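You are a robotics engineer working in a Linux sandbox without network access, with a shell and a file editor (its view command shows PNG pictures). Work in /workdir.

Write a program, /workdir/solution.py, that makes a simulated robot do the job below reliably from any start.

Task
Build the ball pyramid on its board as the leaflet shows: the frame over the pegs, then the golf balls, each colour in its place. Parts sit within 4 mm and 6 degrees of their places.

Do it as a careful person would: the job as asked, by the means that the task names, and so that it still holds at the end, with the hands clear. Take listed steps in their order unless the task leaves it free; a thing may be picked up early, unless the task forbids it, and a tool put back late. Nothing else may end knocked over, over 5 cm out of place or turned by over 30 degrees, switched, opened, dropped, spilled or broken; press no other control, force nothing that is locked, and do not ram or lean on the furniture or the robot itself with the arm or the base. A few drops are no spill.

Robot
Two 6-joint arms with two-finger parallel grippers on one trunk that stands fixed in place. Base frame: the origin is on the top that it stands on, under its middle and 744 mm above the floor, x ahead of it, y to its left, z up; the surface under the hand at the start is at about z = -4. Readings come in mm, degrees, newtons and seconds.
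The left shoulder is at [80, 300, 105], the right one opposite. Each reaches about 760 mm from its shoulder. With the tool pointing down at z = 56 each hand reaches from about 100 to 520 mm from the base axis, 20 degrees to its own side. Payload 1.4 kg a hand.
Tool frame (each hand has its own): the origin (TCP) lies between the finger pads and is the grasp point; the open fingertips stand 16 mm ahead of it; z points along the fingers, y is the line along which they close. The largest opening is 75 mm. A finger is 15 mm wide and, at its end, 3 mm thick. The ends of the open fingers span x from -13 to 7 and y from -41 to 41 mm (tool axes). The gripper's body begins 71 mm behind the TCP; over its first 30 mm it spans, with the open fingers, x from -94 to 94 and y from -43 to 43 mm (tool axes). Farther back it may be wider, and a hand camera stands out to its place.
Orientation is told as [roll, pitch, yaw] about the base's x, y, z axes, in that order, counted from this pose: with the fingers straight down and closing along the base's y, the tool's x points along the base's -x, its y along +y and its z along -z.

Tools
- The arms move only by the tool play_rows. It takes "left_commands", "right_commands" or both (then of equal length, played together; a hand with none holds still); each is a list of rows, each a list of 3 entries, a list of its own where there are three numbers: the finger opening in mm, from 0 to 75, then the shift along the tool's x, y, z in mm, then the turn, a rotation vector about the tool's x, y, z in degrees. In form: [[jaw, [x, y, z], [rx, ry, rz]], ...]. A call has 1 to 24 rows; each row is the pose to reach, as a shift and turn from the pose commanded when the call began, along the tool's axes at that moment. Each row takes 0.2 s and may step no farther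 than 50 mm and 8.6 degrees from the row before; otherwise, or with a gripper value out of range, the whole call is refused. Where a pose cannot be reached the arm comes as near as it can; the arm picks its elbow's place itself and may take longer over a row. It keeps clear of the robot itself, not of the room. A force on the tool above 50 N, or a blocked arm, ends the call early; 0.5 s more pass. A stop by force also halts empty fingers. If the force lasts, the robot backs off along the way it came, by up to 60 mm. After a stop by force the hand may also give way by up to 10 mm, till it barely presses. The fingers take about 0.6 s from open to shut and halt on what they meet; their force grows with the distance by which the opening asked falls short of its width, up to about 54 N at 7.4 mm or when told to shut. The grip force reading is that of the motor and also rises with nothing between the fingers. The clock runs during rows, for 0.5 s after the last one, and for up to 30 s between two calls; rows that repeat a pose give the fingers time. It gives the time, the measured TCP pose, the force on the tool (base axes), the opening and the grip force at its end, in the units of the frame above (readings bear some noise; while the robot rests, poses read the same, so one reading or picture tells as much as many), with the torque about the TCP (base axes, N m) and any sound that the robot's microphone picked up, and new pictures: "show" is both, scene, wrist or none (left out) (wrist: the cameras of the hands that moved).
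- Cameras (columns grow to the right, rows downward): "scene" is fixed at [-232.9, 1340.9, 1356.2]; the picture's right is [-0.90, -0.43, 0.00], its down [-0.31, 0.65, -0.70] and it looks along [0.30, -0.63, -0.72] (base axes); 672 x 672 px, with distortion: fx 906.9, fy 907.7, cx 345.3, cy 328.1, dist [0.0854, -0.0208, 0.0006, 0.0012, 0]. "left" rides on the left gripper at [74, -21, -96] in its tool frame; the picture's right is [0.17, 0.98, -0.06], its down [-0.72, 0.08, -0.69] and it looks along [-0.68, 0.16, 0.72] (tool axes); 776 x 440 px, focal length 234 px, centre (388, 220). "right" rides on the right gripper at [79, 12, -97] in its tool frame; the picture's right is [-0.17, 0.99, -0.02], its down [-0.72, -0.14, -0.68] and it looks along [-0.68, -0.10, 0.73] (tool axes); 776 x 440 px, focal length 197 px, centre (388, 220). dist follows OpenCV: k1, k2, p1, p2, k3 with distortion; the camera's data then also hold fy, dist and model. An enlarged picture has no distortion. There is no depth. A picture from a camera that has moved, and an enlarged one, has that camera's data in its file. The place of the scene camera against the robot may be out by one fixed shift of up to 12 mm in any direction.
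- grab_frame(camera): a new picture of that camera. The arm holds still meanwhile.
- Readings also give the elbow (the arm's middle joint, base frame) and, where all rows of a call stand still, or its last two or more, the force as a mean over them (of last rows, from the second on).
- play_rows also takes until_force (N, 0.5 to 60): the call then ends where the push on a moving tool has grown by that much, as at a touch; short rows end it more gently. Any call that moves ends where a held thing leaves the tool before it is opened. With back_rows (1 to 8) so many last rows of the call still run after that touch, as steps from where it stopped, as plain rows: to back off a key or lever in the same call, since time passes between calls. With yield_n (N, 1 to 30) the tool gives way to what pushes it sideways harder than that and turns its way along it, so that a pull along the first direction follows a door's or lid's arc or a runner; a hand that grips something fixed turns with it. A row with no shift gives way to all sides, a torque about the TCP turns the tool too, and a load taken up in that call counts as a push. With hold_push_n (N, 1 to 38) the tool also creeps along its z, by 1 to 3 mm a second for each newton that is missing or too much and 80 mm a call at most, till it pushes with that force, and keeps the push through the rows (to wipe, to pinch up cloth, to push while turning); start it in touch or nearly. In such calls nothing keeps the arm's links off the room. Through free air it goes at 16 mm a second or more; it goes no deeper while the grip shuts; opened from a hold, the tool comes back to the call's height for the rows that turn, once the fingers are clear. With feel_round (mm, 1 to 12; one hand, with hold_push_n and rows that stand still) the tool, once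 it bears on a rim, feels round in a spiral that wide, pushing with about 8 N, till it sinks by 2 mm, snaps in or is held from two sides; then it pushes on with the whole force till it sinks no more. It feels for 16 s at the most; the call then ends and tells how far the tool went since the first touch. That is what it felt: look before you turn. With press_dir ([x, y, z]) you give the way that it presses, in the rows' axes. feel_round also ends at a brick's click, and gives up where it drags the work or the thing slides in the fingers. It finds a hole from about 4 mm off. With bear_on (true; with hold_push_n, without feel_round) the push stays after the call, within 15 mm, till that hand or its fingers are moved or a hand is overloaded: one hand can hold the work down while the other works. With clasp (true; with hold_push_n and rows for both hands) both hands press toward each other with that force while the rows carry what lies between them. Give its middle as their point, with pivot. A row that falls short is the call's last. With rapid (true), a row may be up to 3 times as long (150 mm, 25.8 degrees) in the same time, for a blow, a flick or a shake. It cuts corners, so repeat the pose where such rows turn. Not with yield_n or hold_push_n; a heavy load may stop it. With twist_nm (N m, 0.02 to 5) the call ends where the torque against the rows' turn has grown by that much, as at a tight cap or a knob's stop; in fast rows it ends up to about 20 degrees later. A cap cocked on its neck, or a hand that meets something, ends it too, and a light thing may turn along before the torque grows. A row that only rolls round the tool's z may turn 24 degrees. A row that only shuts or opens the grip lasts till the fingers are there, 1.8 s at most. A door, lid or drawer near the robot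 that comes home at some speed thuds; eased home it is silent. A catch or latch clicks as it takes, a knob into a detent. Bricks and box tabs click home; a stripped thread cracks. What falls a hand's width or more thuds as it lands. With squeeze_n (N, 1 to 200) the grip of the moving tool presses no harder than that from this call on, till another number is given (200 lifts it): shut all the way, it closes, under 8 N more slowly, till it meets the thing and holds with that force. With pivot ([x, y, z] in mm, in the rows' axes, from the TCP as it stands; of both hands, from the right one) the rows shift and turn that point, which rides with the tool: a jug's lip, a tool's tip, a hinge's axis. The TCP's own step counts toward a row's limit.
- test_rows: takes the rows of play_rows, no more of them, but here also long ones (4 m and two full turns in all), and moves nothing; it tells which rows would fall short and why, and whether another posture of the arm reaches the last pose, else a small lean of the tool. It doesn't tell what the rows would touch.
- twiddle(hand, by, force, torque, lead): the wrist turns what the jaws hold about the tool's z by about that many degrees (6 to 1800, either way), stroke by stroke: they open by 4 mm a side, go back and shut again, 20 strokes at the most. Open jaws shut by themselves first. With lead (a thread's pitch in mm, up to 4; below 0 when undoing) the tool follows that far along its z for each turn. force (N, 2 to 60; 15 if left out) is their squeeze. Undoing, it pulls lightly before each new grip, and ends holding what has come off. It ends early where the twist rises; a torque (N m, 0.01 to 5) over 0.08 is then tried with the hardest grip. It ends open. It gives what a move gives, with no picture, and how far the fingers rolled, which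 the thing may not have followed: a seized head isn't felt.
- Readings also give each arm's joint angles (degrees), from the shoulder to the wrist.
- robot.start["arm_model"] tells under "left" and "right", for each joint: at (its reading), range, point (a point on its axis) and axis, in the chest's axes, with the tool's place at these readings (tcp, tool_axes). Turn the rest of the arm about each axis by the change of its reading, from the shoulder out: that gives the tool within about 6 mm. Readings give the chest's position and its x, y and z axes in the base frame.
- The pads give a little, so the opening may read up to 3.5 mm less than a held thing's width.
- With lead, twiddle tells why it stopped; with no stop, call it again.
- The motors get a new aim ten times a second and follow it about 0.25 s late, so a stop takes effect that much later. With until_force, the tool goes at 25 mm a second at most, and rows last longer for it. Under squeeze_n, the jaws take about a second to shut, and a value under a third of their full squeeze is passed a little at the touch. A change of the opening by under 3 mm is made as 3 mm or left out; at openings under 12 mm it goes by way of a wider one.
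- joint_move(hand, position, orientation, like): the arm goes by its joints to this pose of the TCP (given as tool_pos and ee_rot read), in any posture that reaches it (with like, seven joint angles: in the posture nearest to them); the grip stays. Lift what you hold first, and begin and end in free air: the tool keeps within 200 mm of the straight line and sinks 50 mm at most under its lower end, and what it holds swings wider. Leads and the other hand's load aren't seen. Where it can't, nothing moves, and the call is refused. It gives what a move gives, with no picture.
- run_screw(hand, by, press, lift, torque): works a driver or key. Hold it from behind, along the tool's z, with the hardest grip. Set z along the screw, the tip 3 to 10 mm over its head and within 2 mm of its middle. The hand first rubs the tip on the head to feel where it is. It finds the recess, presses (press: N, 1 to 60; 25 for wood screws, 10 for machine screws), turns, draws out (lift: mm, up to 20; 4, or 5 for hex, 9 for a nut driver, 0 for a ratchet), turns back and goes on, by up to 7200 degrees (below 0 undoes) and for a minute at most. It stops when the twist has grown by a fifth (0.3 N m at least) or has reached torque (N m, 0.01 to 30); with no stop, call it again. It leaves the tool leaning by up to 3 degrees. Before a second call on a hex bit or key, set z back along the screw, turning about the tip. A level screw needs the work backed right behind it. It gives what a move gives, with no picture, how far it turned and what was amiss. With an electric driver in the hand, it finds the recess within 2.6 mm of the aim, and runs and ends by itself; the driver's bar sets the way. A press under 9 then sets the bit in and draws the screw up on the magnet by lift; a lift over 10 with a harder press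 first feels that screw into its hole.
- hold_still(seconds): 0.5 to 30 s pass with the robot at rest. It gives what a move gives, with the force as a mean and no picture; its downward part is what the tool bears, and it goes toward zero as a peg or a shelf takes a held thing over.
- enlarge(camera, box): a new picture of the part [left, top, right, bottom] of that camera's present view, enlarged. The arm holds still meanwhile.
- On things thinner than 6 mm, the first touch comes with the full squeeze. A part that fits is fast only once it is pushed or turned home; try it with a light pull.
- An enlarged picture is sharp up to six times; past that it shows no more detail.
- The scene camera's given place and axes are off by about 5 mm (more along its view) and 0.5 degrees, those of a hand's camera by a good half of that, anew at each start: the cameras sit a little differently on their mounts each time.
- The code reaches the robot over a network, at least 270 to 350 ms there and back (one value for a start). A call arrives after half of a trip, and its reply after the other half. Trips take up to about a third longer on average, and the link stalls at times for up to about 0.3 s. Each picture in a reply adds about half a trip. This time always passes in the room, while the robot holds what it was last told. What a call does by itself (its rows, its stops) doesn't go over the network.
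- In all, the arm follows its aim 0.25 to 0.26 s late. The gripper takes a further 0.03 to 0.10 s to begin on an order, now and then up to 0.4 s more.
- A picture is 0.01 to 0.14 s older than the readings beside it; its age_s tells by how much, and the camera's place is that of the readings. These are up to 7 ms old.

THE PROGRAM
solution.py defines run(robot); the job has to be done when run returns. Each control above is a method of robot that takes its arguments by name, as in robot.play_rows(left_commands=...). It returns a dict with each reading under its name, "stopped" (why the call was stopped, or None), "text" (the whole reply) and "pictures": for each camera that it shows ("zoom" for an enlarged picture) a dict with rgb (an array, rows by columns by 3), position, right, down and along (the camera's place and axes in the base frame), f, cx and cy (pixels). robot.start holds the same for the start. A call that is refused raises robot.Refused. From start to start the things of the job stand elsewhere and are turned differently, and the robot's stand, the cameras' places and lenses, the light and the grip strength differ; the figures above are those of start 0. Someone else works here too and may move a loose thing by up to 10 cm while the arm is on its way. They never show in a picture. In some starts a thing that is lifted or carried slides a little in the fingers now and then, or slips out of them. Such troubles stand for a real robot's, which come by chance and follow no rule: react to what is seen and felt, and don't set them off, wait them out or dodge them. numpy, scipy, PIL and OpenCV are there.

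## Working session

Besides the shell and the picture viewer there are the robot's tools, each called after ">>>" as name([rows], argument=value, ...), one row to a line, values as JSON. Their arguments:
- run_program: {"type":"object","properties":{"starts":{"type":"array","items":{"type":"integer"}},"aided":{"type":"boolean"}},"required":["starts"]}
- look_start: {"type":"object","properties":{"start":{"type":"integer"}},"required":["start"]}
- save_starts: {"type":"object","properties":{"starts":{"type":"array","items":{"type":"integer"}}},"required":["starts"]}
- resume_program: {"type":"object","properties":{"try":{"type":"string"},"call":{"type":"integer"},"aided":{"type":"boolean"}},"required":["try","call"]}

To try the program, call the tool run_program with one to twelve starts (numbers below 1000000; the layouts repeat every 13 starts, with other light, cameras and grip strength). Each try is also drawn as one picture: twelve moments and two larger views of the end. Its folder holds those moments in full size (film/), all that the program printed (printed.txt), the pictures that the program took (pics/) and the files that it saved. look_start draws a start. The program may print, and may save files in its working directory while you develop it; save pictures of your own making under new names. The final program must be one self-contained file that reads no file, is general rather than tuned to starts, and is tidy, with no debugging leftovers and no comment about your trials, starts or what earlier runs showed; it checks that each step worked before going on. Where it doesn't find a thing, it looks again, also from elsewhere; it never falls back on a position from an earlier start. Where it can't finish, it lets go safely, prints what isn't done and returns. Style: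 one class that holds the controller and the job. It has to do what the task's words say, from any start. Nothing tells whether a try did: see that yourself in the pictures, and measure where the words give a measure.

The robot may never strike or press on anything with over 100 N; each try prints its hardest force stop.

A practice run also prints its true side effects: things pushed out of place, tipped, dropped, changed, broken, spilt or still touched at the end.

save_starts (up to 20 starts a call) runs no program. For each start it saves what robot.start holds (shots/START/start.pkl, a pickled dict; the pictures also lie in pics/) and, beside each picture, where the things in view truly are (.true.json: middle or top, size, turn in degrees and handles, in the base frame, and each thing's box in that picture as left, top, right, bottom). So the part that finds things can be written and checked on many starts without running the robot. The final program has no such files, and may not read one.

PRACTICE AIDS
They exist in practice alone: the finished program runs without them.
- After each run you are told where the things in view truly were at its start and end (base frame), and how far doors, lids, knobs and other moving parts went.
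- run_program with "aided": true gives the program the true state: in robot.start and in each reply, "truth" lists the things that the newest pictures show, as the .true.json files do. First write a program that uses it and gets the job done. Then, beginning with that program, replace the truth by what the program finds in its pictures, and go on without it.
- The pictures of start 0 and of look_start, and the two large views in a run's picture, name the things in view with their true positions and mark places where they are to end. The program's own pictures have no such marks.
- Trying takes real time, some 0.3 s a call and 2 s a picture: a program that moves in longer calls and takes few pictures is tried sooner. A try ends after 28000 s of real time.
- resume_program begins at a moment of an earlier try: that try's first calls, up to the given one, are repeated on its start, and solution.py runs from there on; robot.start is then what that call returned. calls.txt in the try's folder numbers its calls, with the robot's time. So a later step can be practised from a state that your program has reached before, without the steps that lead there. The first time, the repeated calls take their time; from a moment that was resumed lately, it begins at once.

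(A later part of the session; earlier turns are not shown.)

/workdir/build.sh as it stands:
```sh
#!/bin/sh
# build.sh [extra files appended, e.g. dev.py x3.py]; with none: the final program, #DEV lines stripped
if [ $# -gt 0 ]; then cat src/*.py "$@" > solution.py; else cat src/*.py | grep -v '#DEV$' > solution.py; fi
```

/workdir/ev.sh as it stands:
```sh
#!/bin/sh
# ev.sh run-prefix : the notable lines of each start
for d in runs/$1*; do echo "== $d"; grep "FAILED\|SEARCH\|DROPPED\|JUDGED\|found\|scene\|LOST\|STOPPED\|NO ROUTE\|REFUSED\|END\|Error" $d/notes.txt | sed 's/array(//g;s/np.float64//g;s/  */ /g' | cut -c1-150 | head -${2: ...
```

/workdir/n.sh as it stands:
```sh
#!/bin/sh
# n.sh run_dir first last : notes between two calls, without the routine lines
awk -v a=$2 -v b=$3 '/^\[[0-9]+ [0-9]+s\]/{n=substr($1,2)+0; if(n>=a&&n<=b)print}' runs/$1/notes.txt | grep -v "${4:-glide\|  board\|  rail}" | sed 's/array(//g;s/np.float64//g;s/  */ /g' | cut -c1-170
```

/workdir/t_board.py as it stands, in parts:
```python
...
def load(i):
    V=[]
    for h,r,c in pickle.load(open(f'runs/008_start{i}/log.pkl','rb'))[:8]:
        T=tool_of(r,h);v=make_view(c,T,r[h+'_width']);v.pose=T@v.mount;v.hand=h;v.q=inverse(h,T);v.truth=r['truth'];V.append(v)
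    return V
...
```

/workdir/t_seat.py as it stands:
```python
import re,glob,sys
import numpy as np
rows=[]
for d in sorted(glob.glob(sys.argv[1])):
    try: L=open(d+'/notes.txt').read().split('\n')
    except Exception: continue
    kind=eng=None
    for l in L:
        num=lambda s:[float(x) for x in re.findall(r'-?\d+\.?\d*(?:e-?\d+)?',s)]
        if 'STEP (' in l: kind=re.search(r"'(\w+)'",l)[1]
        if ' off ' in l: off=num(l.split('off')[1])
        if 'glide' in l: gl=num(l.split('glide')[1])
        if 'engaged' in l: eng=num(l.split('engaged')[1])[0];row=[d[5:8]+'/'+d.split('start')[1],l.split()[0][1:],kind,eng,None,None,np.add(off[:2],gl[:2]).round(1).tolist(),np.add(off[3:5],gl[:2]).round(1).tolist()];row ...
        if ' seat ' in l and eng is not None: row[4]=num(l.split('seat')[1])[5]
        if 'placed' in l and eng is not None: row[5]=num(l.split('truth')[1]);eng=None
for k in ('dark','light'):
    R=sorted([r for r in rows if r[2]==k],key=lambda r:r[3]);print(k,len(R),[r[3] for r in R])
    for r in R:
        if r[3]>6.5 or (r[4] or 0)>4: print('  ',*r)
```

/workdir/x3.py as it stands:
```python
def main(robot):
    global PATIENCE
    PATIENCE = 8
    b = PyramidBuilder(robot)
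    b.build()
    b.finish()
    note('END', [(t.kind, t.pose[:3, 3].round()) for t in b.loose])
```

>>> run_program(starts=[2041,80,81,84,62,57,53,63,59,69], aided=true)

```text
start 2041: the program ran to its end; ended at 402 s after 154 calls; force stops 0; side effects: none; picture: runs/030_start2041/film.png
truly, at the start (base frame, mm): pyramid board middle [297.0, 189.0, 16.0], turned 169.0 degrees; dark rail middle [469.0, 142.0, 4.0], turned -84.0 degrees; light rail middle [345.0, 0.0, 4.0], turned 1.0 degrees; dark rail middle [311.0, -52.0, 4.0], turned 170.0 degrees; light rail middle [292.0, 371.0, 4.0], turned 160.0 degrees; orange golf ball middle [566.0, 547.0, 17.0], turned -34.0 degrees; white golf ball middle [179.0, -296.0, 17.0], turned -164.0 degrees; orange golf ball middle [494.0, 323.0, 17.0], turned 51.0 degrees; white golf ball middle [250.0, -288.0, 17.0], turned -90.0 degrees; white golf ball middle [368.0, 518.0, 22.0], turned 167.0 degrees; white golf ball middle [260.0, -199.0, 22.0], turned -177.0 degrees; orange golf ball middle [227.0, 660.0, 17.0], turned 69.0 degrees; white golf ball middle [268.0, -124.0, 22.0], turned -33.0 degrees; orange golf ball middle [520.0, -112.0, 17.0], turned 112.0 degrees; yellow golf ball middle [500.0, 639.0, 17.0], turned -20.0 degrees; yellow golf ball middle [133.0, -62.0, 17.0], turned 30.0 degrees
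truly, at the end (base frame, mm): pyramid board middle [297.0, 187.0, 16.0], turned 169.0 degrees; dark rail middle [206.0, 194.0, 25.0], turned 79.0 degrees; light rail middle [310.0, 258.0, 26.0], turned -11.0 degrees; dark rail middle [383.0, 159.0, 25.0], turned 79.0 degrees; light rail middle [278.0, 95.0, 26.0], turned 169.0 degrees; orange golf ball middle [566.0, 547.0, 17.0], turned -34.0 degrees; white golf ball middle [179.0, -296.0, 17.0], turned -164.0 degrees; orange golf ball middle [494.0, 323.0, 17.0], turned 51.0 degrees; white golf ball middle [368.0, 518.0, 22.0], turned 167.0 degrees; orange golf ball middle [227.0, 660.0, 17.0], turned 69.0 degrees; white golf ball middle [268.0, -124.0, 22.0], turned -33.0 degrees; orange golf ball middle [520.0, -112.0, 17.0], turned 112.0 degrees; yellow golf ball middle [500.0, 639.0, 17.0], turned -20.0 degrees; yellow golf ball middle [133.0, -62.0, 17.0], turned 30.0 degrees; yellow golf ball middle [318.0, 662.0, 17.0], turned 162.0 degrees; yellow golf ball middle [516.0, -203.0, 17.0], turned -10.0 degrees
The pyramid is built.

start 80: the program ran to its end; ended at 407 s after 158 calls; force stops 0; side effects: none; picture: runs/030_start80/film.png
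truly, at the start (base frame, mm): pyramid board middle [298.0, 186.0, 12.0], turned -94.0 degrees; dark rail middle [348.0, 336.0, 0.0], turned -9.0 degrees; light rail middle [192.0, 49.0, 0.0], turned -3.0 degrees; dark rail middle [284.0, 441.0, 0.0], turned -4.0 degrees; light rail middle [301.0, -13.0, 0.0], turned -4.0 degrees; orange golf ball middle [473.0, 338.0, 13.0], turned 32.0 degrees; white golf ball middle [134.0, -38.0, 13.0], turned -19.0 degrees; white golf ball middle [26.0, 153.0, 13.0], turned -29.0 degrees; white golf ball middle [555.0, 582.0, 13.0], turned -3.0 degrees; white golf ball middle [246.0, -262.0, 13.0], turned 145.0 degrees; orange golf ball middle [332.0, 696.0, 13.0], turned 152.0 degrees; white golf ball middle [325.0, -141.0, 18.0], turned -80.0 degrees; orange golf ball middle [420.0, -265.0, 13.0], turned 3.0 degrees; yellow golf ball middle [151.0, 491.0, 13.0], turned 139.0 degrees; yellow golf ball middle [518.0, -105.0, 13.0], turned 57.0 degrees; yellow golf ball middle [510.0, 432.0, 13.0], turned -83.0 degrees
truly, at the end (base frame, mm): pyramid board middle [298.0, 186.0, 12.0], turned -94.0 degrees; dark rail middle [302.0, 99.0, 21.0], turned -4.0 degrees; light rail middle [388.0, 180.0, 21.0], turned 86.0 degrees; dark rail middle [314.0, 272.0, 21.0], turned -4.0 degrees; light rail middle [229.0, 190.0, 21.0], turned 86.0 degrees; orange golf ball middle [473.0, 338.0, 13.0], turned 32.0 degrees; white golf ball middle [134.0, -38.0, 13.0], turned -19.0 degrees; orange golf ball middle [179.0, 376.0, 13.0], turned 8.0 degrees; white golf ball middle [26.0, 153.0, 13.0], turned -29.0 degrees; white golf ball middle [555.0, 582.0, 13.0], turned -3.0 degrees; white golf ball middle [246.0, -262.0, 13.0], turned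 145.0 degrees; orange golf ball middle [332.0, 696.0, 13.0], turned 152.0 degrees; white golf ball middle [325.0, -141.0, 18.0], turned -80.0 degrees; orange golf ball middle [420.0, -265.0, 13.0], turned 3.0 degrees; yellow golf ball middle [151.0, 491.0, 13.0], turned 139.0 degrees; yellow golf ball middle [518.0, -105.0, 13.0], turned 57.0 degrees
The pyramid is built.

start 81: the program ran to its end; ended at 427 s after 159 calls; force stops 0; side effects: none; picture: runs/030_start81/film.png
truly, at the start (base frame, mm): pyramid board middle [280.0, 253.0, 13.0], turned -97.0 degrees; dark rail middle [342.0, 13.0, 1.0], turned -19.0 degrees; light rail middle [232.0, 106.0, 1.0], turned -9.0 degrees; dark rail middle [426.0, 447.0, 1.0], turned -12.0 degrees; light rail middle [390.0, 398.0, 1.0], turned -23.0 degrees; orange golf ball middle [276.0, 726.0, 14.0], turned -1.0 degrees; white golf ball middle [519.0, -100.0, 14.0], turned 137.0 degrees; orange golf ball middle [355.0, 695.0, 14.0], turned -81.0 degrees; white golf ball middle [367.0, -254.0, 14.0], turned 127.0 degrees; white golf ball middle [653.0, 490.0, 14.0], turned -67.0 degrees; white golf ball middle [433.0, 147.0, 14.0], turned 5.0 degrees; orange golf ball middle [555.0, 651.0, 14.0], turned 0.0 degrees; white golf ball middle [465.0, 46.0, 14.0], turned 3.0 degrees; orange golf ball middle [60.0, 79.0, 14.0], turned -107.0 degrees; yellow golf ball middle [520.0, 376.0, 14.0], turned 153.0 degrees; yellow golf ball middle [283.0, -269.0, 14.0], turned 16.0 degrees
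truly, at the end (base frame, mm): pyramid board middle [280.0, 249.0, 13.0], turned -96.0 degrees; dark rail middle [299.0, 335.0, 22.0], turned -6.0 degrees; light rail middle [211.0, 257.0, 22.0], turned -96.0 degrees; dark rail middle [281.0, 162.0, 22.0], turned -6.0 degrees; light rail middle [370.0, 241.0, 22.0], turned -96.0 degrees; orange golf ball middle [276.0, 726.0, 14.0], turned -1.0 degrees; white golf ball middle [519.0, -100.0, 14.0], turned 137.0 degrees; orange golf ball middle [355.0, 695.0, 14.0], turned -81.0 degrees; white golf ball middle [367.0, -254.0, 14.0], turned 127.0 degrees; white golf ball middle [653.0, 490.0, 14.0], turned -67.0 degrees; white golf ball middle [433.0, 147.0, 14.0], turned 5.0 degrees; orange golf ball middle [555.0, 651.0, 14.0], turned 0.0 degrees; white golf ball middle [465.0, 46.0, 14.0], turned 3.0 degrees; orange golf ball middle [60.0, 79.0, 14.0], turned -107.0 degrees; yellow golf ball middle [520.0, 376.0, 14.0], turned 153.0 degrees; yellow golf ball middle [283.0, -269.0, 14.0], turned 16.0 degrees
The pyramid is built.

start 84: the program ran to its end; ended at 410 s after 163 calls; force stops 0; side effects: none; picture: runs/030_start84/film.png
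truly, at the start (base frame, mm): pyramid board middle [303.0, -251.0, 13.0], turned -177.0 degrees; dark rail middle [335.0, -116.0, 2.0], turned 3.0 degrees; light rail middle [428.0, -412.0, 2.0], turned 15.0 degrees; dark rail middle [353.0, -26.0, 2.0], turned 7.0 degrees; light rail middle [293.0, -495.0, 2.0], turned 11.0 degrees; orange golf ball middle [109.0, -156.0, 14.0], turned -120.0 degrees; white golf ball middle [347.0, -554.0, 19.0], turned -54.0 degrees; orange golf ball middle [555.0, 123.0, 14.0], turned -13.0 degrees; white golf ball middle [567.0, -627.0, 14.0], turned -38.0 degrees; white golf ball middle [495.0, -187.0, 14.0], turned -157.0 degrees; white golf ball middle [290.0, -568.0, 19.0], turned 49.0 degrees; orange golf ball middle [106.0, 179.0, 14.0], turned 36.0 degrees; white golf ball middle [155.0, -421.0, 14.0], turned -13.0 degrees; orange golf ball middle [529.0, -473.0, 14.0], turned -137.0 degrees; yellow golf ball middle [162.0, -24.0, 14.0], turned 89.0 degrees; yellow golf ball middle [156.0, -698.0, 14.0], turned 64.0 degrees
truly, at the end (base frame, mm): pyramid board middle [302.0, -251.0, 13.0], turned -177.0 degrees; dark rail middle [217.0, -265.0, 22.0], turned 93.0 degrees; light rail middle [299.0, -183.0, 23.0], turned 3.0 degrees; dark rail middle [388.0, -258.0, 22.0], turned 93.0 degrees; light rail middle [306.0, -341.0, 23.0], turned 2.0 degrees; orange golf ball middle [109.0, -156.0, 14.0], turned -120.0 degrees; white golf ball middle [347.0, -554.0, 19.0], turned -54.0 degrees; orange golf ball middle [555.0, 123.0, 14.0], turned -13.0 degrees; white golf ball middle [567.0, -627.0, 14.0], turned -38.0 degrees; white golf ball middle [495.0, -187.0, 14.0], turned -157.0 degrees; white golf ball middle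 [290.0, -568.0, 19.0], turned 49.0 degrees; orange golf ball middle [106.0, 179.0, 14.0], turned 36.0 degrees; white golf ball middle [155.0, -421.0, 14.0], turned -13.0 degrees; orange golf ball middle [529.0, -473.0, 14.0], turned -137.0 degrees; yellow golf ball middle [162.0, -24.0, 14.0], turned 89.0 degrees; yellow golf ball middle [156.0, -698.0, 14.0], turned 64.0 degrees
The pyramid is built.

start 62: the program ran to its end; ended at 418 s after 162 calls; force stops 0; side effects: none; picture: runs/030_start62/film.png
truly, at the start (base frame, mm): pyramid board middle [275.0, 206.0, 17.0], turned -83.0 degrees; dark rail middle [326.0, 44.0, 5.0], turned -23.0 degrees; light rail middle [273.0, 357.0, 5.0], turned -8.0 degrees; dark rail middle [281.0, 402.0, 5.0], turned -10.0 degrees; light rail middle [313.0, -35.0, 5.0], turned -11.0 degrees; orange golf ball middle [330.0, 653.0, 18.0], turned 153.0 degrees; white golf ball middle [92.0, -11.0, 18.0], turned -139.0 degrees; orange golf ball middle [470.0, 384.0, 18.0], turned 156.0 degrees; white golf ball middle [494.0, -263.0, 18.0], turned 97.0 degrees; white golf ball middle [485.0, 265.0, 18.0], turned -157.0 degrees; white golf ball middle [527.0, -68.0, 18.0], turned -9.0 degrees; orange golf ball middle [511.0, 655.0, 18.0], turned 149.0 degrees; white golf ball middle [543.0, -133.0, 18.0], turned -76.0 degrees; orange golf ball middle [296.0, -246.0, 18.0], turned -161.0 degrees; yellow golf ball middle [165.0, 451.0, 18.0], turned 123.0 degrees; yellow golf ball middle [39.0, -126.0, 18.0], turned 15.0 degrees
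truly, at the end (base frame, mm): pyramid board middle [274.0, 206.0, 17.0], turned -83.0 degrees; dark rail middle [294.0, 123.0, 26.0], turned 7.0 degrees; light rail middle [362.0, 216.0, 26.0], turned 97.0 degrees; dark rail middle [275.0, 292.0, 26.0], turned 7.0 degrees; light rail middle [207.0, 198.0, 26.0], turned -83.0 degrees; orange golf ball middle [330.0, 653.0, 18.0], turned 153.0 degrees; white golf ball middle [92.0, -11.0, 18.0], turned -139.0 degrees; orange golf ball middle [470.0, 384.0, 18.0], turned 156.0 degrees; white golf ball middle [494.0, -263.0, 18.0], turned 97.0 degrees; white golf ball middle [485.0, 265.0, 18.0], turned -157.0 degrees; white golf ball middle [527.0, -68.0, 18.0], turned -9.0 degrees; orange golf ball middle [511.0, 655.0, 18.0], turned 149.0 degrees; white golf ball middle [543.0, -133.0, 18.0], turned -76.0 degrees; yellow golf ball middle [165.0, 451.0, 18.0], turned 123.0 degrees; yellow golf ball middle [39.0, -126.0, 18.0], turned 15.0 degrees; yellow golf ball middle [563.0, 463.0, 18.0], turned 69.0 degrees
The pyramid is built.

start 57: the program ran to its end; ended at 402 s after 158 calls; force stops 0; side effects: none; picture: runs/030_start57/film.png
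truly, at the start (base frame, mm): pyramid board middle [257.0, 302.0, 17.0], turned -101.0 degrees; dark rail middle [306.0, 450.0, 4.0], turned -14.0 degrees; light rail middle [300.0, 106.0, 4.0], turned -25.0 degrees; dark rail middle [330.0, 495.0, 4.0], turned -11.0 degrees; light rail middle [253.0, 47.0, 4.0], turned -5.0 degrees; orange golf ball middle [453.0, 712.0, 18.0], turned -127.0 degrees; white golf ball middle [508.0, -65.0, 18.0], turned 8.0 degrees; orange golf ball middle [322.0, 735.0, 18.0], turned 9.0 degrees; white golf ball middle [395.0, -173.0, 18.0], turned 6.0 degrees; white golf ball middle [90.0, 499.0, 18.0], turned 51.0 degrees; white golf ball middle [245.0, -177.0, 18.0], turned -177.0 degrees; orange golf ball middle [529.0, 517.0, 18.0], turned 104.0 degrees; white golf ball middle [95.0, 16.0, 18.0], turned -169.0 degrees; orange golf ball middle [454.0, 283.0, 18.0], turned -34.0 degrees; yellow golf ball middle [242.0, 587.0, 23.0], turned -133.0 degrees; yellow golf ball middle [50.0, -95.0, 18.0], turned 41.0 degrees
truly, at the end (base frame, mm): pyramid board middle [259.0, 303.0, 17.0], turned -101.0 degrees; dark rail middle [287.0, 392.0, 27.0], turned -11.0 degrees; light rail middle [185.0, 317.0, 27.0], turned 79.0 degrees; dark rail middle [251.0, 209.0, 27.0], turned -11.0 degrees; light rail middle [354.0, 284.0, 27.0], turned -101.0 degrees; orange golf ball middle [453.0, 712.0, 18.0], turned -127.0 degrees; white golf ball middle [508.0, -65.0, 18.0], turned 8.0 degrees; orange golf ball middle [322.0, 735.0, 18.0], turned 9.0 degrees; white golf ball middle [395.0, -173.0, 18.0], turned 6.0 degrees; white golf ball middle [90.0, 499.0, 18.0], turned 51.0 degrees; orange golf ball middle [529.0, 517.0, 18.0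], turned 104.0 degrees; white golf ball middle [95.0, 16.0, 18.0], turned -169.0 degrees; orange golf ball middle [454.0, 283.0, 18.0], turned -34.0 degrees; yellow golf ball middle [242.0, 587.0, 23.0], turned -133.0 degrees; yellow golf ball middle [50.0, -95.0, 18.0], turned 41.0 degrees; yellow golf ball middle [594.0, 603.0, 18.0], turned -141.0 degrees
The pyramid is built.

start 53: the program ran to its end; ended at 649 s after 257 calls; force stops 0; side effects: none; picture: runs/030_start53/film.png
truly, at the start (base frame, mm): pyramid board middle [345.0, -126.0, 16.0], turned -85.0 degrees; dark rail middle [109.0, -126.0, 4.0], turned -88.0 degrees; light rail middle [452.0, -319.0, 4.0], turned 173.0 degrees; dark rail middle [286.0, 88.0, 4.0], turned 6.0 degrees; light rail middle [285.0, 37.0, 4.0], turned 179.0 degrees; orange golf ball middle [264.0, 328.0, 17.0], turned -173.0 degrees; orange golf ball middle [378.0, 178.0, 22.0], turned -173.0 degrees; white golf ball middle [269.0, -610.0, 17.0], turned -178.0 degrees; white golf ball middle [103.0, 15.0, 17.0], turned -145.0 degrees; white golf ball middle [633.0, -381.0, 17.0], turned -92.0 degrees; orange golf ball middle [398.0, 390.0, 17.0], turned -25.0 degrees; white golf ball middle [487.0, -559.0, 17.0], turned 0.0 degrees; orange golf ball middle [514.0, -232.0, 17.0], turned 90.0 degrees; yellow golf ball middle [71.0, 161.0, 17.0], turned 84.0 degrees; yellow golf ball middle [322.0, -280.0, 17.0], turned -84.0 degrees; yellow golf ball middle [477.0, 104.0, 17.0], turned 28.0 degrees
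truly, at the end (base frame, mm): pyramid board middle [344.0, -125.0, 16.0], turned -85.0 degrees; dark rail middle [347.0, -36.0, 25.0], turned 5.0 degrees; light rail middle [273.0, -130.0, 26.0], turned 95.0 degrees; dark rail middle [362.0, -212.0, 25.0], turned 5.0 degrees; light rail middle [436.0, -118.0, 26.0], turned -85.0 degrees; orange golf ball middle [264.0, 328.0, 17.0], turned -173.0 degrees; white golf ball middle [113.0, -443.0, 17.0], turned -76.0 degrees; orange golf ball middle [378.0, 178.0, 22.0], turned -173.0 degrees; white golf ball middle [269.0, -610.0, 17.0], turned -178.0 degrees; white golf ball middle [103.0, 15.0, 17.0], turned -145.0 degrees; white golf ball middle [633.0, -381.0, 17.0], turned -92.0 degrees; orange golf ball middle [398.0, 390.0, 17.0], turned -25.0 degrees; white golf ball middle [487.0, -559.0, 17.0], turned 0.0 degrees; orange golf ball middle [514.0, -232.0, 17.0], turned 90.0 degrees; yellow golf ball middle [322.0, -280.0, 17.0], turned -84.0 degrees; yellow golf ball middle [477.0, 104.0, 17.0], turned 28.0 degrees
The pyramid is built.

start 63: the program ran to its end; ended at 404 s after 156 calls; force stops 0; side effects: none; picture: runs/030_start63/film.png
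truly, at the start (base frame, mm): pyramid board middle [342.0, -273.0, 16.0], turned -90.0 degrees; dark rail middle [327.0, -95.0, 4.0], turned 12.0 degrees; light rail middle [367.0, -419.0, 4.0], turned 9.0 degrees; dark rail middle [323.0, -21.0, 4.0], turned 7.0 degrees; light rail middle [361.0, -463.0, 4.0], turned 7.0 degrees; orange golf ball middle [254.0, 252.0, 16.0], turned 49.0 degrees; white golf ball middle [512.0, -241.0, 16.0], turned 115.0 degrees; white golf ball middle [178.0, -89.0, 16.0], turned -169.0 degrees; white golf ball middle [98.0, -447.0, 16.0], turned 66.0 degrees; orange golf ball middle [501.0, -16.0, 16.0], turned -173.0 degrees; white golf ball middle [331.0, -612.0, 21.0], turned -94.0 degrees; orange golf ball middle [528.0, -349.0, 16.0], turned 149.0 degrees; yellow golf ball middle [609.0, 56.0, 16.0], turned 12.0 degrees; yellow golf ball middle [654.0, -633.0, 16.0], turned -119.0 degrees; yellow golf ball middle [397.0, 207.0, 16.0], turned -78.0 degrees; yellow golf ball middle [510.0, -429.0, 16.0], turned -165.0 degrees
truly, at the end (base frame, mm): pyramid board middle [341.0, -272.0, 16.0], turned -90.0 degrees; dark rail middle [351.0, -188.0, 24.0], turned 0.0 degrees; light rail middle [275.0, -272.0, 24.0], turned 90.0 degrees; dark rail middle [352.0, -357.0, 24.0], turned 0.0 degrees; light rail middle [429.0, -272.0, 24.0], turned 90.0 degrees; orange golf ball middle [254.0, 252.0, 16.0], turned 49.0 degrees; white golf ball middle [512.0, -241.0, 16.0], turned 115.0 degrees; orange golf ball middle [266.0, 186.0, 16.0], turned -90.0 degrees; white golf ball middle [162.0, -453.0, 16.0], turned 94.0 degrees; white golf ball middle [178.0, -89.0, 16.0], turned -169.0 degrees; white golf ball middle [98.0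, -447.0, 16.0], turned 66.0 degrees; orange golf ball middle [501.0, -16.0, 16.0], turned -173.0 degrees; white golf ball middle [331.0, -612.0, 21.0], turned -94.0 degrees; orange golf ball middle [528.0, -349.0, 16.0], turned 149.0 degrees; yellow golf ball middle [654.0, -633.0, 16.0], turned -119.0 degrees; yellow golf ball middle [397.0, 207.0, 16.0], turned -78.0 degrees
The pyramid is built.

start 59: the program ran to its end; ended at 577 s after 213 calls; force stops 0; side effects: none; picture: runs/030_start59/film.png
truly, at the start (base frame, mm): pyramid board middle [255.0, 229.0, 16.0], turned -88.0 degrees; dark rail middle [343.0, 383.0, 3.0], turned -13.0 degrees; light rail middle [270.0, 82.0, 3.0], turned -3.0 degrees; dark rail middle [285.0, 445.0, 3.0], turned -3.0 degrees; light rail middle [260.0, 11.0, 3.0], turned -4.0 degrees; orange golf ball middle [116.0, 429.0, 17.0], turned -5.0 degrees; white golf ball middle [323.0, -300.0, 17.0], turned 134.0 degrees; orange golf ball middle [380.0, 697.0, 17.0], turned 152.0 degrees; white golf ball middle [555.0, -56.0, 17.0], turned -167.0 degrees; white golf ball middle [116.0, 651.0, 17.0], turned -24.0 degrees; white golf ball middle [246.0, -90.0, 22.0], turned -95.0 degrees; orange golf ball middle [207.0, 678.0, 17.0], turned 12.0 degrees; white golf ball middle [99.0, 3.0, 17.0], turned 27.0 degrees; orange golf ball middle [468.0, 13.0, 17.0], turned -38.0 degrees; yellow golf ball middle [573.0, 572.0, 17.0], turned -163.0 degrees; yellow golf ball middle [65.0, -105.0, 17.0], turned 155.0 degrees
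truly, at the end (base frame, mm): pyramid board middle [255.0, 229.0, 16.0], turned -88.0 degrees; dark rail middle [262.0, 324.0, 26.0], turned 2.0 degrees; light rail middle [179.0, 226.0, 26.0], turned -88.0 degrees; dark rail middle [270.0, 135.0, 26.0], turned 2.0 degrees; light rail middle [354.0, 233.0, 26.0], turned -88.0 degrees; orange golf ball middle [116.0, 429.0, 17.0], turned -5.0 degrees; white golf ball middle [323.0, -300.0, 17.0], turned 134.0 degrees; orange golf ball middle [380.0, 697.0, 17.0], turned 152.0 degrees; white golf ball middle [555.0, -56.0, 17.0], turned -167.0 degrees; white golf ball middle [116.0, 651.0, 17.0], turned -24.0 degrees; white golf ball middle [246.0, -90.0, 22.0], turned -95.0 degrees; orange golf ball middle [207.0, 678.0, 17.0], turned 12.0 degrees; white golf ball middle [99.0, 3.0, 17.0], turned 27.0 degrees; orange golf ball middle [468.0, 13.0, 17.0], turned -38.0 degrees; yellow golf ball middle [573.0, 572.0, 17.0], turned -163.0 degrees; yellow golf ball middle [65.0, -105.0, 17.0], turned 155.0 degrees
The pyramid is built.

start 69: the program ran to its end; ended at 424 s after 159 calls; force stops 0; side effects: none; picture: runs/030_start69/film.png
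truly, at the start (base frame, mm): pyramid board middle [294.0, -269.0, 18.0], turned -90.0 degrees; dark rail middle [300.0, -109.0, 5.0], turned -9.0 degrees; light rail middle [408.0, -55.0, 5.0], turned -174.0 degrees; dark rail middle [337.0, -428.0, 5.0], turned 10.0 degrees; light rail middle [356.0, -498.0, 5.0], turned -6.0 degrees; orange golf ball middle [71.0, -142.0, 19.0], turned -130.0 degrees; white golf ball middle [500.0, -498.0, 19.0], turned 127.0 degrees; orange golf ball middle [486.0, -153.0, 19.0], turned -110.0 degrees; white golf ball middle [542.0, -684.0, 19.0], turned -79.0 degrees; white golf ball middle [145.0, 104.0, 19.0], turned -41.0 degrees; white golf ball middle [111.0, -630.0, 19.0], turned -86.0 degrees; orange golf ball middle [559.0, 82.0, 19.0], turned 14.0 degrees; white golf ball middle [477.0, -362.0, 19.0], turned 101.0 degrees; orange golf ball middle [600.0, -579.0, 19.0], turned 131.0 degrees; yellow golf ball middle [213.0, 187.0, 19.0], turned 173.0 degrees; yellow golf ball middle [36.0, -572.0, 19.0], turned -14.0 degrees
truly, at the end (base frame, mm): pyramid board middle [294.0, -269.0, 18.0], turned -90.0 degrees; dark rail middle [306.0, -172.0, 28.0], turned 0.0 degrees; light rail middle [396.0, -270.0, 28.0], turned 90.0 degrees; dark rail middle [305.0, -367.0, 28.0], turned 0.0 degrees; light rail middle [216.0, -269.0, 28.0], turned -90.0 degrees; orange golf ball middle [71.0, -142.0, 19.0], turned -130.0 degrees; white golf ball middle [500.0, -498.0, 19.0], turned 127.0 degrees; orange golf ball middle [486.0, -153.0, 19.0], turned -110.0 degrees; white golf ball middle [542.0, -684.0, 19.0], turned -79.0 degrees; white golf ball middle [145.0, 104.0, 19.0], turned -41.0 degrees; white golf ball middle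 [111.0, -630.0, 19.0], turned -86.0 degrees; orange golf ball middle [559.0, 82.0, 19.0], turned 14.0 degrees; white golf ball middle [477.0, -362.0, 19.0], turned 101.0 degrees; orange golf ball middle [600.0, -579.0, 19.0], turned 131.0 degrees; yellow golf ball middle [213.0, 187.0, 19.0], turned 173.0 degrees; yellow golf ball middle [36.0, -572.0, 19.0], turned -14.0 degrees
The pyramid is built.
```

```bash
cd /workdir; ./ev.sh 030 8; ./py t_seat.py 'runs/030*' | cut -c1-200; grep -h "CAUGHT" runs/030*/notes.txt | awk '{print $NF}' | sort | uniq -c; grep -A8 "CAUGHT True" runs/030_start81/notes.txt | cut -c1-200 | head -30
```

```text
== runs/030_start2041
[50 152s] scene ddlloooopwwwwwyyyy [0, 0, 0, 0] scale 1.001 table -4.4 2.0
[154 401s] END
== runs/030_start53
[52 161s] scene ddlloooopwwwwwyyyy [0, 0, 0, 0] scale 0.982 table -4.3 1.2
[112 316s] STOPPED stopped in row 6 (right hand): the held thing left the tool; the commanded pose is now the measured one time: 315.7
[112 316s] LOST 0.0 [ 426.58 -314.18 86.93]
[112 316s] PICK FAILED
[115 320s] PICK FAILED
[189 487s] PLACE FAILED
[257 649s] END
== runs/030_start57
[53 164s] scene ddlloooopwwwwwyyyy [0, 0, 0, 0] scale 1.030 table -3.9 1.7
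[147 375s] STOPPED None time: 374.9
[158 402s] END
== runs/030_start59
[104 332s] scene ddlloooopwwwwwyyyy [0, 0, 0, 0] scale 1.055 table -6.9 2.6
[213 577s] END
== runs/030_start62
[54 171s] scene ddlloooopwwwwwyyyy [0, 0, 0, 0] scale 0.941 table -3.3 1.7
[162 418s] END
== runs/030_start63
[50 153s] scene ddlloooopwwwwwyyyy [0, 0, 0, 0] scale 0.938 table -4.5 1.4
[156 404s] END
== runs/030_start69
[51 164s] scene ddlloooopwwwwwyyyy [0, 0, 0, 0] scale 1.076 table -4.0 1.8
[159 424s] END
== runs/030_start80
[50 156s] scene ddlloooopwwwwwyyyy [0, 0, 0, 0] scale 0.957 table -6.9 1.3
[158 406s] END
== runs/030_start81
[54 171s] scene ddlloooopwwwwwyyyy [0, 0, 0, 0] scale 0.966 table -7.6 2.0
[159 427s] END
== runs/030_start84
[50 154s] scene ddlloooopwwwwwyyyy [0, 0, 0, 0] scale 0.955 table -6.1 2.2
[163 410s] END
dark 20 [3.9, 4.1, 4.2, 4.5, 4.6, 4.7, 4.8, 4.8, 4.9, 5.1, 5.1, 5.1, 5.2, 5.2, 5.2, 5.3, 6.0, 6.5, 6.7, 7.9]
   030/63 89 dark 6.7 0.3 [-1.0, -1.2, 0.1] [0.4, 0.6] [0.4, 1.6]
   030/69 66 dark 7.9 4.78 [0.7, -1.1, -0.0] [2.2, 0.8] [2.2, 2.5]
light 25 [3.3, 4.1, 4.2, 4.3, 4.6, 4.8, 4.9, 4.9, 5.3, 5.3, 6.1, 6.6, 6.8, 6.9, 7.1, 8.0, 8.0, 8.3, 8.7, 10.2, 10.3, 11.6, 12.1, 14.3, 15.0]
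   030/84 119 light 6.1 5.9 [-1.2, 0.3, 0.7] [-0.7, -0.5] [-0.7, -1.4]
   030/81 119 light 6.6 3.8 [1.1, 2.0, -0.5] [-0.0, -0.4] [-0.3, -0.4]
   030/84 149 light 6.8 6.66 [-1.3, 0.0, 0.6] [1.3, -1.3] [1.3, -1.6]
   030/62 117 light 6.9 5.56 [-1.4, 1.8, 1.2] [-1.0, 0.1] [-0.6, 0.2]
   030/2041 140 light 7.1 6.28 [-1.2, -0.6, 0.0] [-0.0, 0.4] [0.0, 0.5]
   030/62 146 light 8.0 5.38 [0.3, 1.9, 0.5] [1.1, 1.7] [0.6, 1.6]
   030/69 145 light 8.0 7.18 [0.7, -2.7, -0.3] [2.3, 0.5] [1.0, 0.5]
   030/53 218 light 8.3 6.77 [-0.0, 0.6, 0.7] [-1.0, -1.0] [-0.2, -0.9]
   030/81 143 light 8.7 5.31 [0.3, 1.7, 0.5] [-1.0, -1.4] [-1.8, -1.2]
   030/59 199 light 10.2 9.09 [-1.2, -2.2, -0.3] [0.4, -1.1] [-0.7, -1.1]
   030/59 193 light 10.3 None None [-2.2, -0.2] [-1.9, -0.1]
   030/80 137 light 11.6 None None [-2.9, -2.2] [-2.9, -2.2]
   030/62 140 light 12.1 None None [-1.0, -5.2] [-0.2, -5.2]
   030/84 143 light 14.3 None None [-1.5, -0.6] [-1.5, -1.9]
   030/53 186 light 15.0 None [-3.1, -1.5, 72.6] [0.0, -3.8] [0.8, -3.7]
     10 False
     10 True
[120 336s]   CAUGHT True
[122 339s]    glide [-4.48 -0.54 -1.46] -0.21 F [-3.9, 0.1, 0.3]
[122 339s]   stroke [ 0.  8. -1.] [ 1.04  3.61 -2.46]
[123 342s]    glide [-3.55  2.87 -0.97] 0.25 F [-2.2, 2.6, -0.6]
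[123 342s]   stroke [92.14  8.   -1.  ] [89.7   4.15 -1.97]
[124 345s]    glide [-2.49 -3.18 -0.48] -0.4 F [0.4, -0.2, 0.2]
[124 345s]   stroke [-45.43   8.    -1.  ] [-41.98   5.89  -1.49]
[125 348s]    glide [ 0.82  0.06 -0.36] 0.24 F [2.8, -1.6, -0.4]
[126 0s]   AFTER True [('pyramid', [283.0, 252.0, 13.0], -97.0, 0), ('dark ra', [302.0, 337.0, 22.0], -7.0, 0), ('dark ra', [282.0, 165.0, 22.0], -7.0, 0), ('light r', [373.0, 242.0, 22.0], -97.0, 0)]
--
[144 386s]   CAUGHT True
[146 389s]    glide [ 3.04 -1.4   1.64] -0.06 F [2.1, -0.2, 1.4]
[146 389s]   stroke [-0. -8. -1.] [ 1.05 -4.82  0.64]
[147 392s]    glide [3.1  6.85 1.27] 0.24 F [1.0, 3.7, -1.1]
[147 392s]   stroke [88.45 -8.   -1.  ] [81.29 -5.69  0.27]
[148 396s]    glide [ 3.39 -8.69  1.52] -0.66 F [-2.5, -1.4, 3.0]
[148 396s]   stroke [-45.17  -8.    -1.  ] [-36.91  -3.65   0.52]
[149 398s]    glide [-0.22  5.42  0.53] 0.18 F [-0.4, 1.6, -3.5]
[150 400s]    glide [-0.83  1.17  0.34] -0.01 F [-2.1, 2.0, -0.6]
```

```bash
cd /workdir; grep -n -B6 -A14 "STOPPED" runs/030_start57/notes.txt | cut -c1-220; python3 - <<'EOF'
import pickle
L=pickle.load(open('/workdir/runs/030_start57/log.pkl','rb'))
print(L[147][2]['text'][-700:])
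EOF
```

```text
115-[143 369s]   seat [-0.45 -0.34 -0.22  0.28  0.77 -0.08] F [1.4, -1.3, 1.7]
116-[143 369s]   CAUGHT False
117-[145 372s]    glide [ 3.41 -0.53 -0.21] -0.01 F [2.6, -1.8, 0.6]
118-[145 372s]   stroke [-0.  8. -1.] [ 0.13  4.55 -1.21]
119-[146 373s]    glide [ 1.75 -2.86 -0.31] -0.02 F [0.4, -2.7, -0.7]
120-[146 373s]   stroke [ 8.  8. -1.] [ 5.52  5.74 -1.31]
121:[147 375s]   STOPPED None time: 374.9
122-left_tool_pos: [173.4, 283.7, 38.2]
123-left_ee_rot: [0.0, 2.5, 75.2]
124-left_force: [0.9, 1.2, 0.0]
125-left_torque: [-0.05, -0.08, -0.02]
126-left_width: 26.7
127-left_finger_force: 0.1
128-left_joint angles: [-14.7, -30.4, 0.0, 147.0, 64.6, 87.8, 60.4]
129-left_elbow: [-50.1, 270.8, 333.0]
130-left hand out of reac
131-[147 375s]   stroke [-8.  8. -1.] [-1.77  4.69 -1.48]
132-[148 376s]    glide [-4.47 -0.36 -1.73] 0.03 F [-0.2, 0.4, -0.1]
133-[149 378s]    glide [-3.    0.15 -0.99] -0.44 F [-0.6, 0.5, -0.2]
134-[150 379s]    glide [-0.69  0.53  0.5 ] 0.09 F [-1.0, 2.0, -1.1]
135-[151 0s]   AFTER True [('pyramid', [259.0, 303.0, 17.0], -101.0, 0), ('dark ra', [287.0, 392.0, 27.0], -11.0, 0), ('light r', [185.0, 316.0, 27.0], 79.0, 0), ('dark ra', [251.0, 209.0, 27.0], -11.0, 0), ('light r', [
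eft_finger_force: 0.1
left_joint angles: [-14.7, -30.4, 0.0, 147.0, 64.6, 87.8, 60.4]
left_elbow: [-50.1, 270.8, 333.0]
left hand out of reach, approached as far as the arm can: row 4 (row 4: the arm would meet the robot's body; short by 5.0 mm and 0.0 degrees)
right_tool_pos: [157.7, -464.6, 232.8]
right_ee_rot: [0.3, -19.8, -60.1]
right_force: [1.4, -0.3, -0.1]
right_torque: [-0.01, -0.02, -0.05]
right_width: 14.4
right_finger_force: 0.1
right_joint angles: [-59.6, -20.0, 0.0, 95.3, 84.9, 89.9, 0.5]
right_elbow: [23.9, -238.8, 353.0]
left joints allow a turn about the tool's z of: [60.0, 0.0]
chest position: [0.0, -0.1, 105.0]
chest axes: [[1.0, 0.0, 0.0], [0.0, 1.0, 0.0], [0.0, 0.0, 1.0]]
```

```bash
cd /workdir && head -5 runs/030_start59/notes.txt | cut -c1-200; ./n.sh runs/030_start53 105 222 | grep -v glide | cut -c1-200 | head -90
```

```text
[104 332s] scene ddlloooopwwwwwyyyy [0, 0, 0, 0] scale 1.055 table -6.9 2.6
[104 332s] STEP ('dark', 'left', array([285.5 , 446.91,   1.48]), 0, array([270.98, 136.15,  24.23]), 1.7)
[106 367s]   hover dark seen True [285.48 448.58   2.19] 0 moved [-0.02  1.67  0.72] sup 0.85 217 truth [-0.5 -3.6  0.8]
[107 370s]    glide [-0.17 -1.35  1.07] -0.18 F [1.4, 0.0, 0.2]
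[108 371s]   rise [0.11 0.06 1.46] sup 0.82 0.87 212awk: fatal: cannot open file `runs/runs/030_start53/notes.txt' for reading: No such file or directory
```

```bash
cd /workdir && ./n.sh 030_start53 105 222 | grep -v "glide\|BEFORE\|AFTER\|stroke" | sed 's/array(//g;s/  */ /g' | cut -c1-190 | head -90
```

```text
[105 298s] STEP ('light', 'right', [ 453.42, -318.22, 3.75]), 0, [ 275.94, -131.28, 24.96]), 1.8)
[107 306s] hover light seen True [ 453.17 -319.17 3.95] 0 moved [-0.24 -0.95 0.2 ] sup 0.98 211 truth [-1.2 0.2 0.1]
[109 310s] rise [0.18 0.27 0.17] sup 0.71 0.91 211
[111 314s] width 18.6 19.6 [-0.25 1.11 -1.06]
[112 316s] STOPPED stopped in row 6 (right hand): the held thing left the tool; the commanded pose is now the measured one time: 315.7
[112 316s] LOST 0.0 [ 426.58 -314.18 86.93]
[112 316s] PICK FAILED
[113 317s] round [([ 436., -347., 4.]), 0, (0.77), None)] [] {}
[113 317s] STEP ('light', 'right', [ 436.09, -346.81, 3.85]), 0, [ 275.94, -131.28, 24.96]), 3.1)
[115 320s] hover light seen True [ 435.94 -347.85 4.13] 180 moved [-0.15 -1.04 0.28] sup 0.92 228 truth None
[115 320s] PICK FAILED
[116 322s] round [([ 436., -348., 4.]), 180, (0.96), None)] [] {}
[116 322s] STEP ('light', 'right', [ 435.96, -347.84, 4.11]), 180, [150., 140., 8.]), 6.2)
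[118 331s] hover light seen True [ 435.34 -347.55 5.44] 180 moved [-0.62 0.3 1.33] sup 0.99 173 truth None
[120 334s] rise [ 0.59 1.35 -0.84] sup 0.87 0.95 168
[122 338s] width 18.2 19.6 [-0.71 0.41 -0.66]
[125 346s] load [ 0.05 -0.12 -0.16 1.84 -0.52 0.98] 0.81 0.81 134 [-0.3 -1.5 -0.1]
[125 346s] lay [150. 140. 8.] 28 [51.6 41.43 81.42 50.42 68.03 7.31] 4
[132 358s] round [([287., 39., 3.]), 0, (0.92), [-1.5, -1.6, 1.4])), ([158., 140., 6.]), -90, (0.9), [-1.9, -1.2, 0.1]))] [([156.0, 139.0, 6.0], 90), ([285.0, 37.0, 4.0],
[132 358s] STEP ('light', 'left', [157.91, 140.19, 5.89]), -90, [590. , 280. , 7.62]), 3.8)
[135 380s] hover light seen True [156.03 138.67 6.04] -90 moved [-1.87 -1.52 0.15] sup 0.93 190 truth [-0. 0.3 -0. ]
[137 385s] rise [ 0.28 -0.15 0.61] sup 0.88 0.98 166
[139 388s] width 14.8 15.7 [-0.99 1.73 -2.86]
[143 401s] load [ 0.01 -0.15 4.64 -1.75 0.59 0.42] 0.60 0.84 72 [-3.2 2.1 -0.3]
[143 401s] lay [590. 280. 7.62] 46 [ -6.44 11.28 130.08 -14.48 25.35 107.7 ] 4
[150 415s] round [([591., 282., 4.]), 0, (0.99), [-2. , -0.9, 0.4]))] [([589.0, 281.0, 4.0], 0), ([285.0, 37.0, 4.0], 0)] {}
[150 415s] STEP ('light', 'left', [591.04, 281.92, 3.56]), 0, [ 275.94, -131.28, 24.96]), 4.9)
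[153 424s] hover light seen True [588.8 280.99 4.68] 0 moved [-2.24 -0.93 1.12] sup 0.96 170 truth [ 0.2 0. -0.7]
[155 428s] rise [-0.14 -0.97 1. ] sup 0.75 0.90 210
[157 432s] width 18.6 19.6 [1.46 0.69 0.14]
[160 439s] load [ 0. 0. -0.16 0.36 -0.98 -1.1 ] 0.77 0.77 112 [0.1 2.1 0.3]
[160 439s] way 1.1 [-56.91 13.17 97.38 33.6 -17.54 -26.18] drop 2
[164 446s] load [ 0.01 -0.08 -0.11 -1.63 -0.65 1.07] 0.72 0.72 110 [ 1. 0.2 -0.4]
[164 446s] off [-0.63 2.51 18.99] [-0.25 2.55 18.78]
[168 453s] load [ -0. 13.7 0.24 -28.97 0.05 5.16] 0.73 0.86 93 [ 2.3 -28.2 -5.3]
[168 453s] off [-3.14 27.16 44.06] [-3.45 32.12 1.98]
[172 461s] load [-0. -0.62 0.03 6.73 -0.49 -1.66] 0.55 0.55 81 [ 2.7 -22.3 3. ]
[172 461s] off [-1.65 -8.87 16.39] [-2.73 -8.95 18.56]
[176 468s] load [ 0.01 0.02 -0.01 -6.63 0.54 0.44] 0.69 0.69 102 [ 2.2 -29.5 1.8]
[176 468s] off [ 1.75 8.41 19.84] [ 2.99 8.51 19.37]
[180 474s] load [-0. 0.38 0.35 -1.41 1.12 -0.14] 0.72 0.72 104 [ 2.3 -31.1 2. ]
[180 474s] off [-0.89 3.13 17.96] [ 0.43 3.26 15.31]
[184 481s] load [-0.01 -0.21 0.26 1.16 0.35 -0.26] 0.76 0.76 105 [ 1.4 -29.4 2.9]
[184 481s] off [-0.87 -0.09 16.71] [-0.03 -0.02 16.82]
[186 484s] engaged 15.0
[189 487s] placed False truth [-3.1 -1.5 72.6]
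[189 487s] PLACE FAILED
[191 494s] load [ 0.01 -1.78 -0.18 5.6 -0.06 0.65] 0.66 0.66 102 [23.2 -0.8 1.7]
[191 494s] lay [250. 100. 3.54] 41 [-74.09 -17.62 135.62 42.94 46.08 62.09] 4
[198 507s] round [([287., 37., 4.]), 0, (0.91), [-1.9, 0. , 0.4]))] [([281.0, 97.0, 4.0], 0), ([285.0, 37.0, 4.0], 0)] {'light': 1}
[200 518s] round [([286., 38., 4.]), 0, (0.86), [-0.8, -1.5, 0.4])), ([281., 98., 4.]), 0, (0.97), [-0.4, -1. , 0.1]))] [([281.0, 97.0, 4.0], 0), ([285.0, 37.0, 4.0], 0)]
[205 538s] STEP ('light', 'right', [281.44, 98.03, 3.9 ]), 0, [ 275.27, -130.5 , 25.27]), 2.3)
[207 545s] hover light seen True [280.72 97.36 3.98] 0 moved [-0.72 -0.67 0.08] sup 0.93 203 truth [ 0.3 -0.4 0. ]
[209 549s] rise [ 1.95 -0.83 -0.1 ] sup 0.83 0.95 204
[211 553s] width 18.6 19.6 [-1. -1.03 -1.51]
[214 559s] load [-0.02 0.86 -0.59 -0.26 -0.72 0.21] 0.90 0.90 84 [-0.8 1.4 1.8]
[214 559s] way 2.2 [46.5 9.55 98.39 79.91 -9.19 46.09] drop 4
[216 563s] load [-0.02 0.03 -0.11 -0.04 -0.13 -0.08] 0.90 0.90 84 [-0.8 0.4 1.9]
[216 563s] off [-1.12 -0.8 19.63] [-0.37 -0.75 19.26]
[218 565s] engaged 8.3
[219 567s] seat [-1.18 0.26 0.11 0.48 0.13 6.77] F [3.2, 3.8, 4.3]
[219 567s] CAUGHT True
```

```bash
cd /workdir && ./build.sh && python3 lint.py | grep -v "self$" ; wc -l solution.py; grep -n "note(\|LOG\|truth\|#DEV\|open(" solution.py | grep -v "view.open\|lens.open"; cp solution.py v/final_031.py; rm -rf v/src_031; cp -r src v/src_031; python3 -c "
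for s in [1300,2601,3902,5203,6504,7805,9106,10407,11708,13009]: print(s, s%13, end=' | ')"
```

```text
UNDEFINED set() 1678 lines
1677 solution.py
1300 0 | 2601 1 | 3902 2 | 5203 3 | 6504 4 | 7805 5 | 9106 6 | 10407 7 | 11708 8 | 13009 9 | 
```

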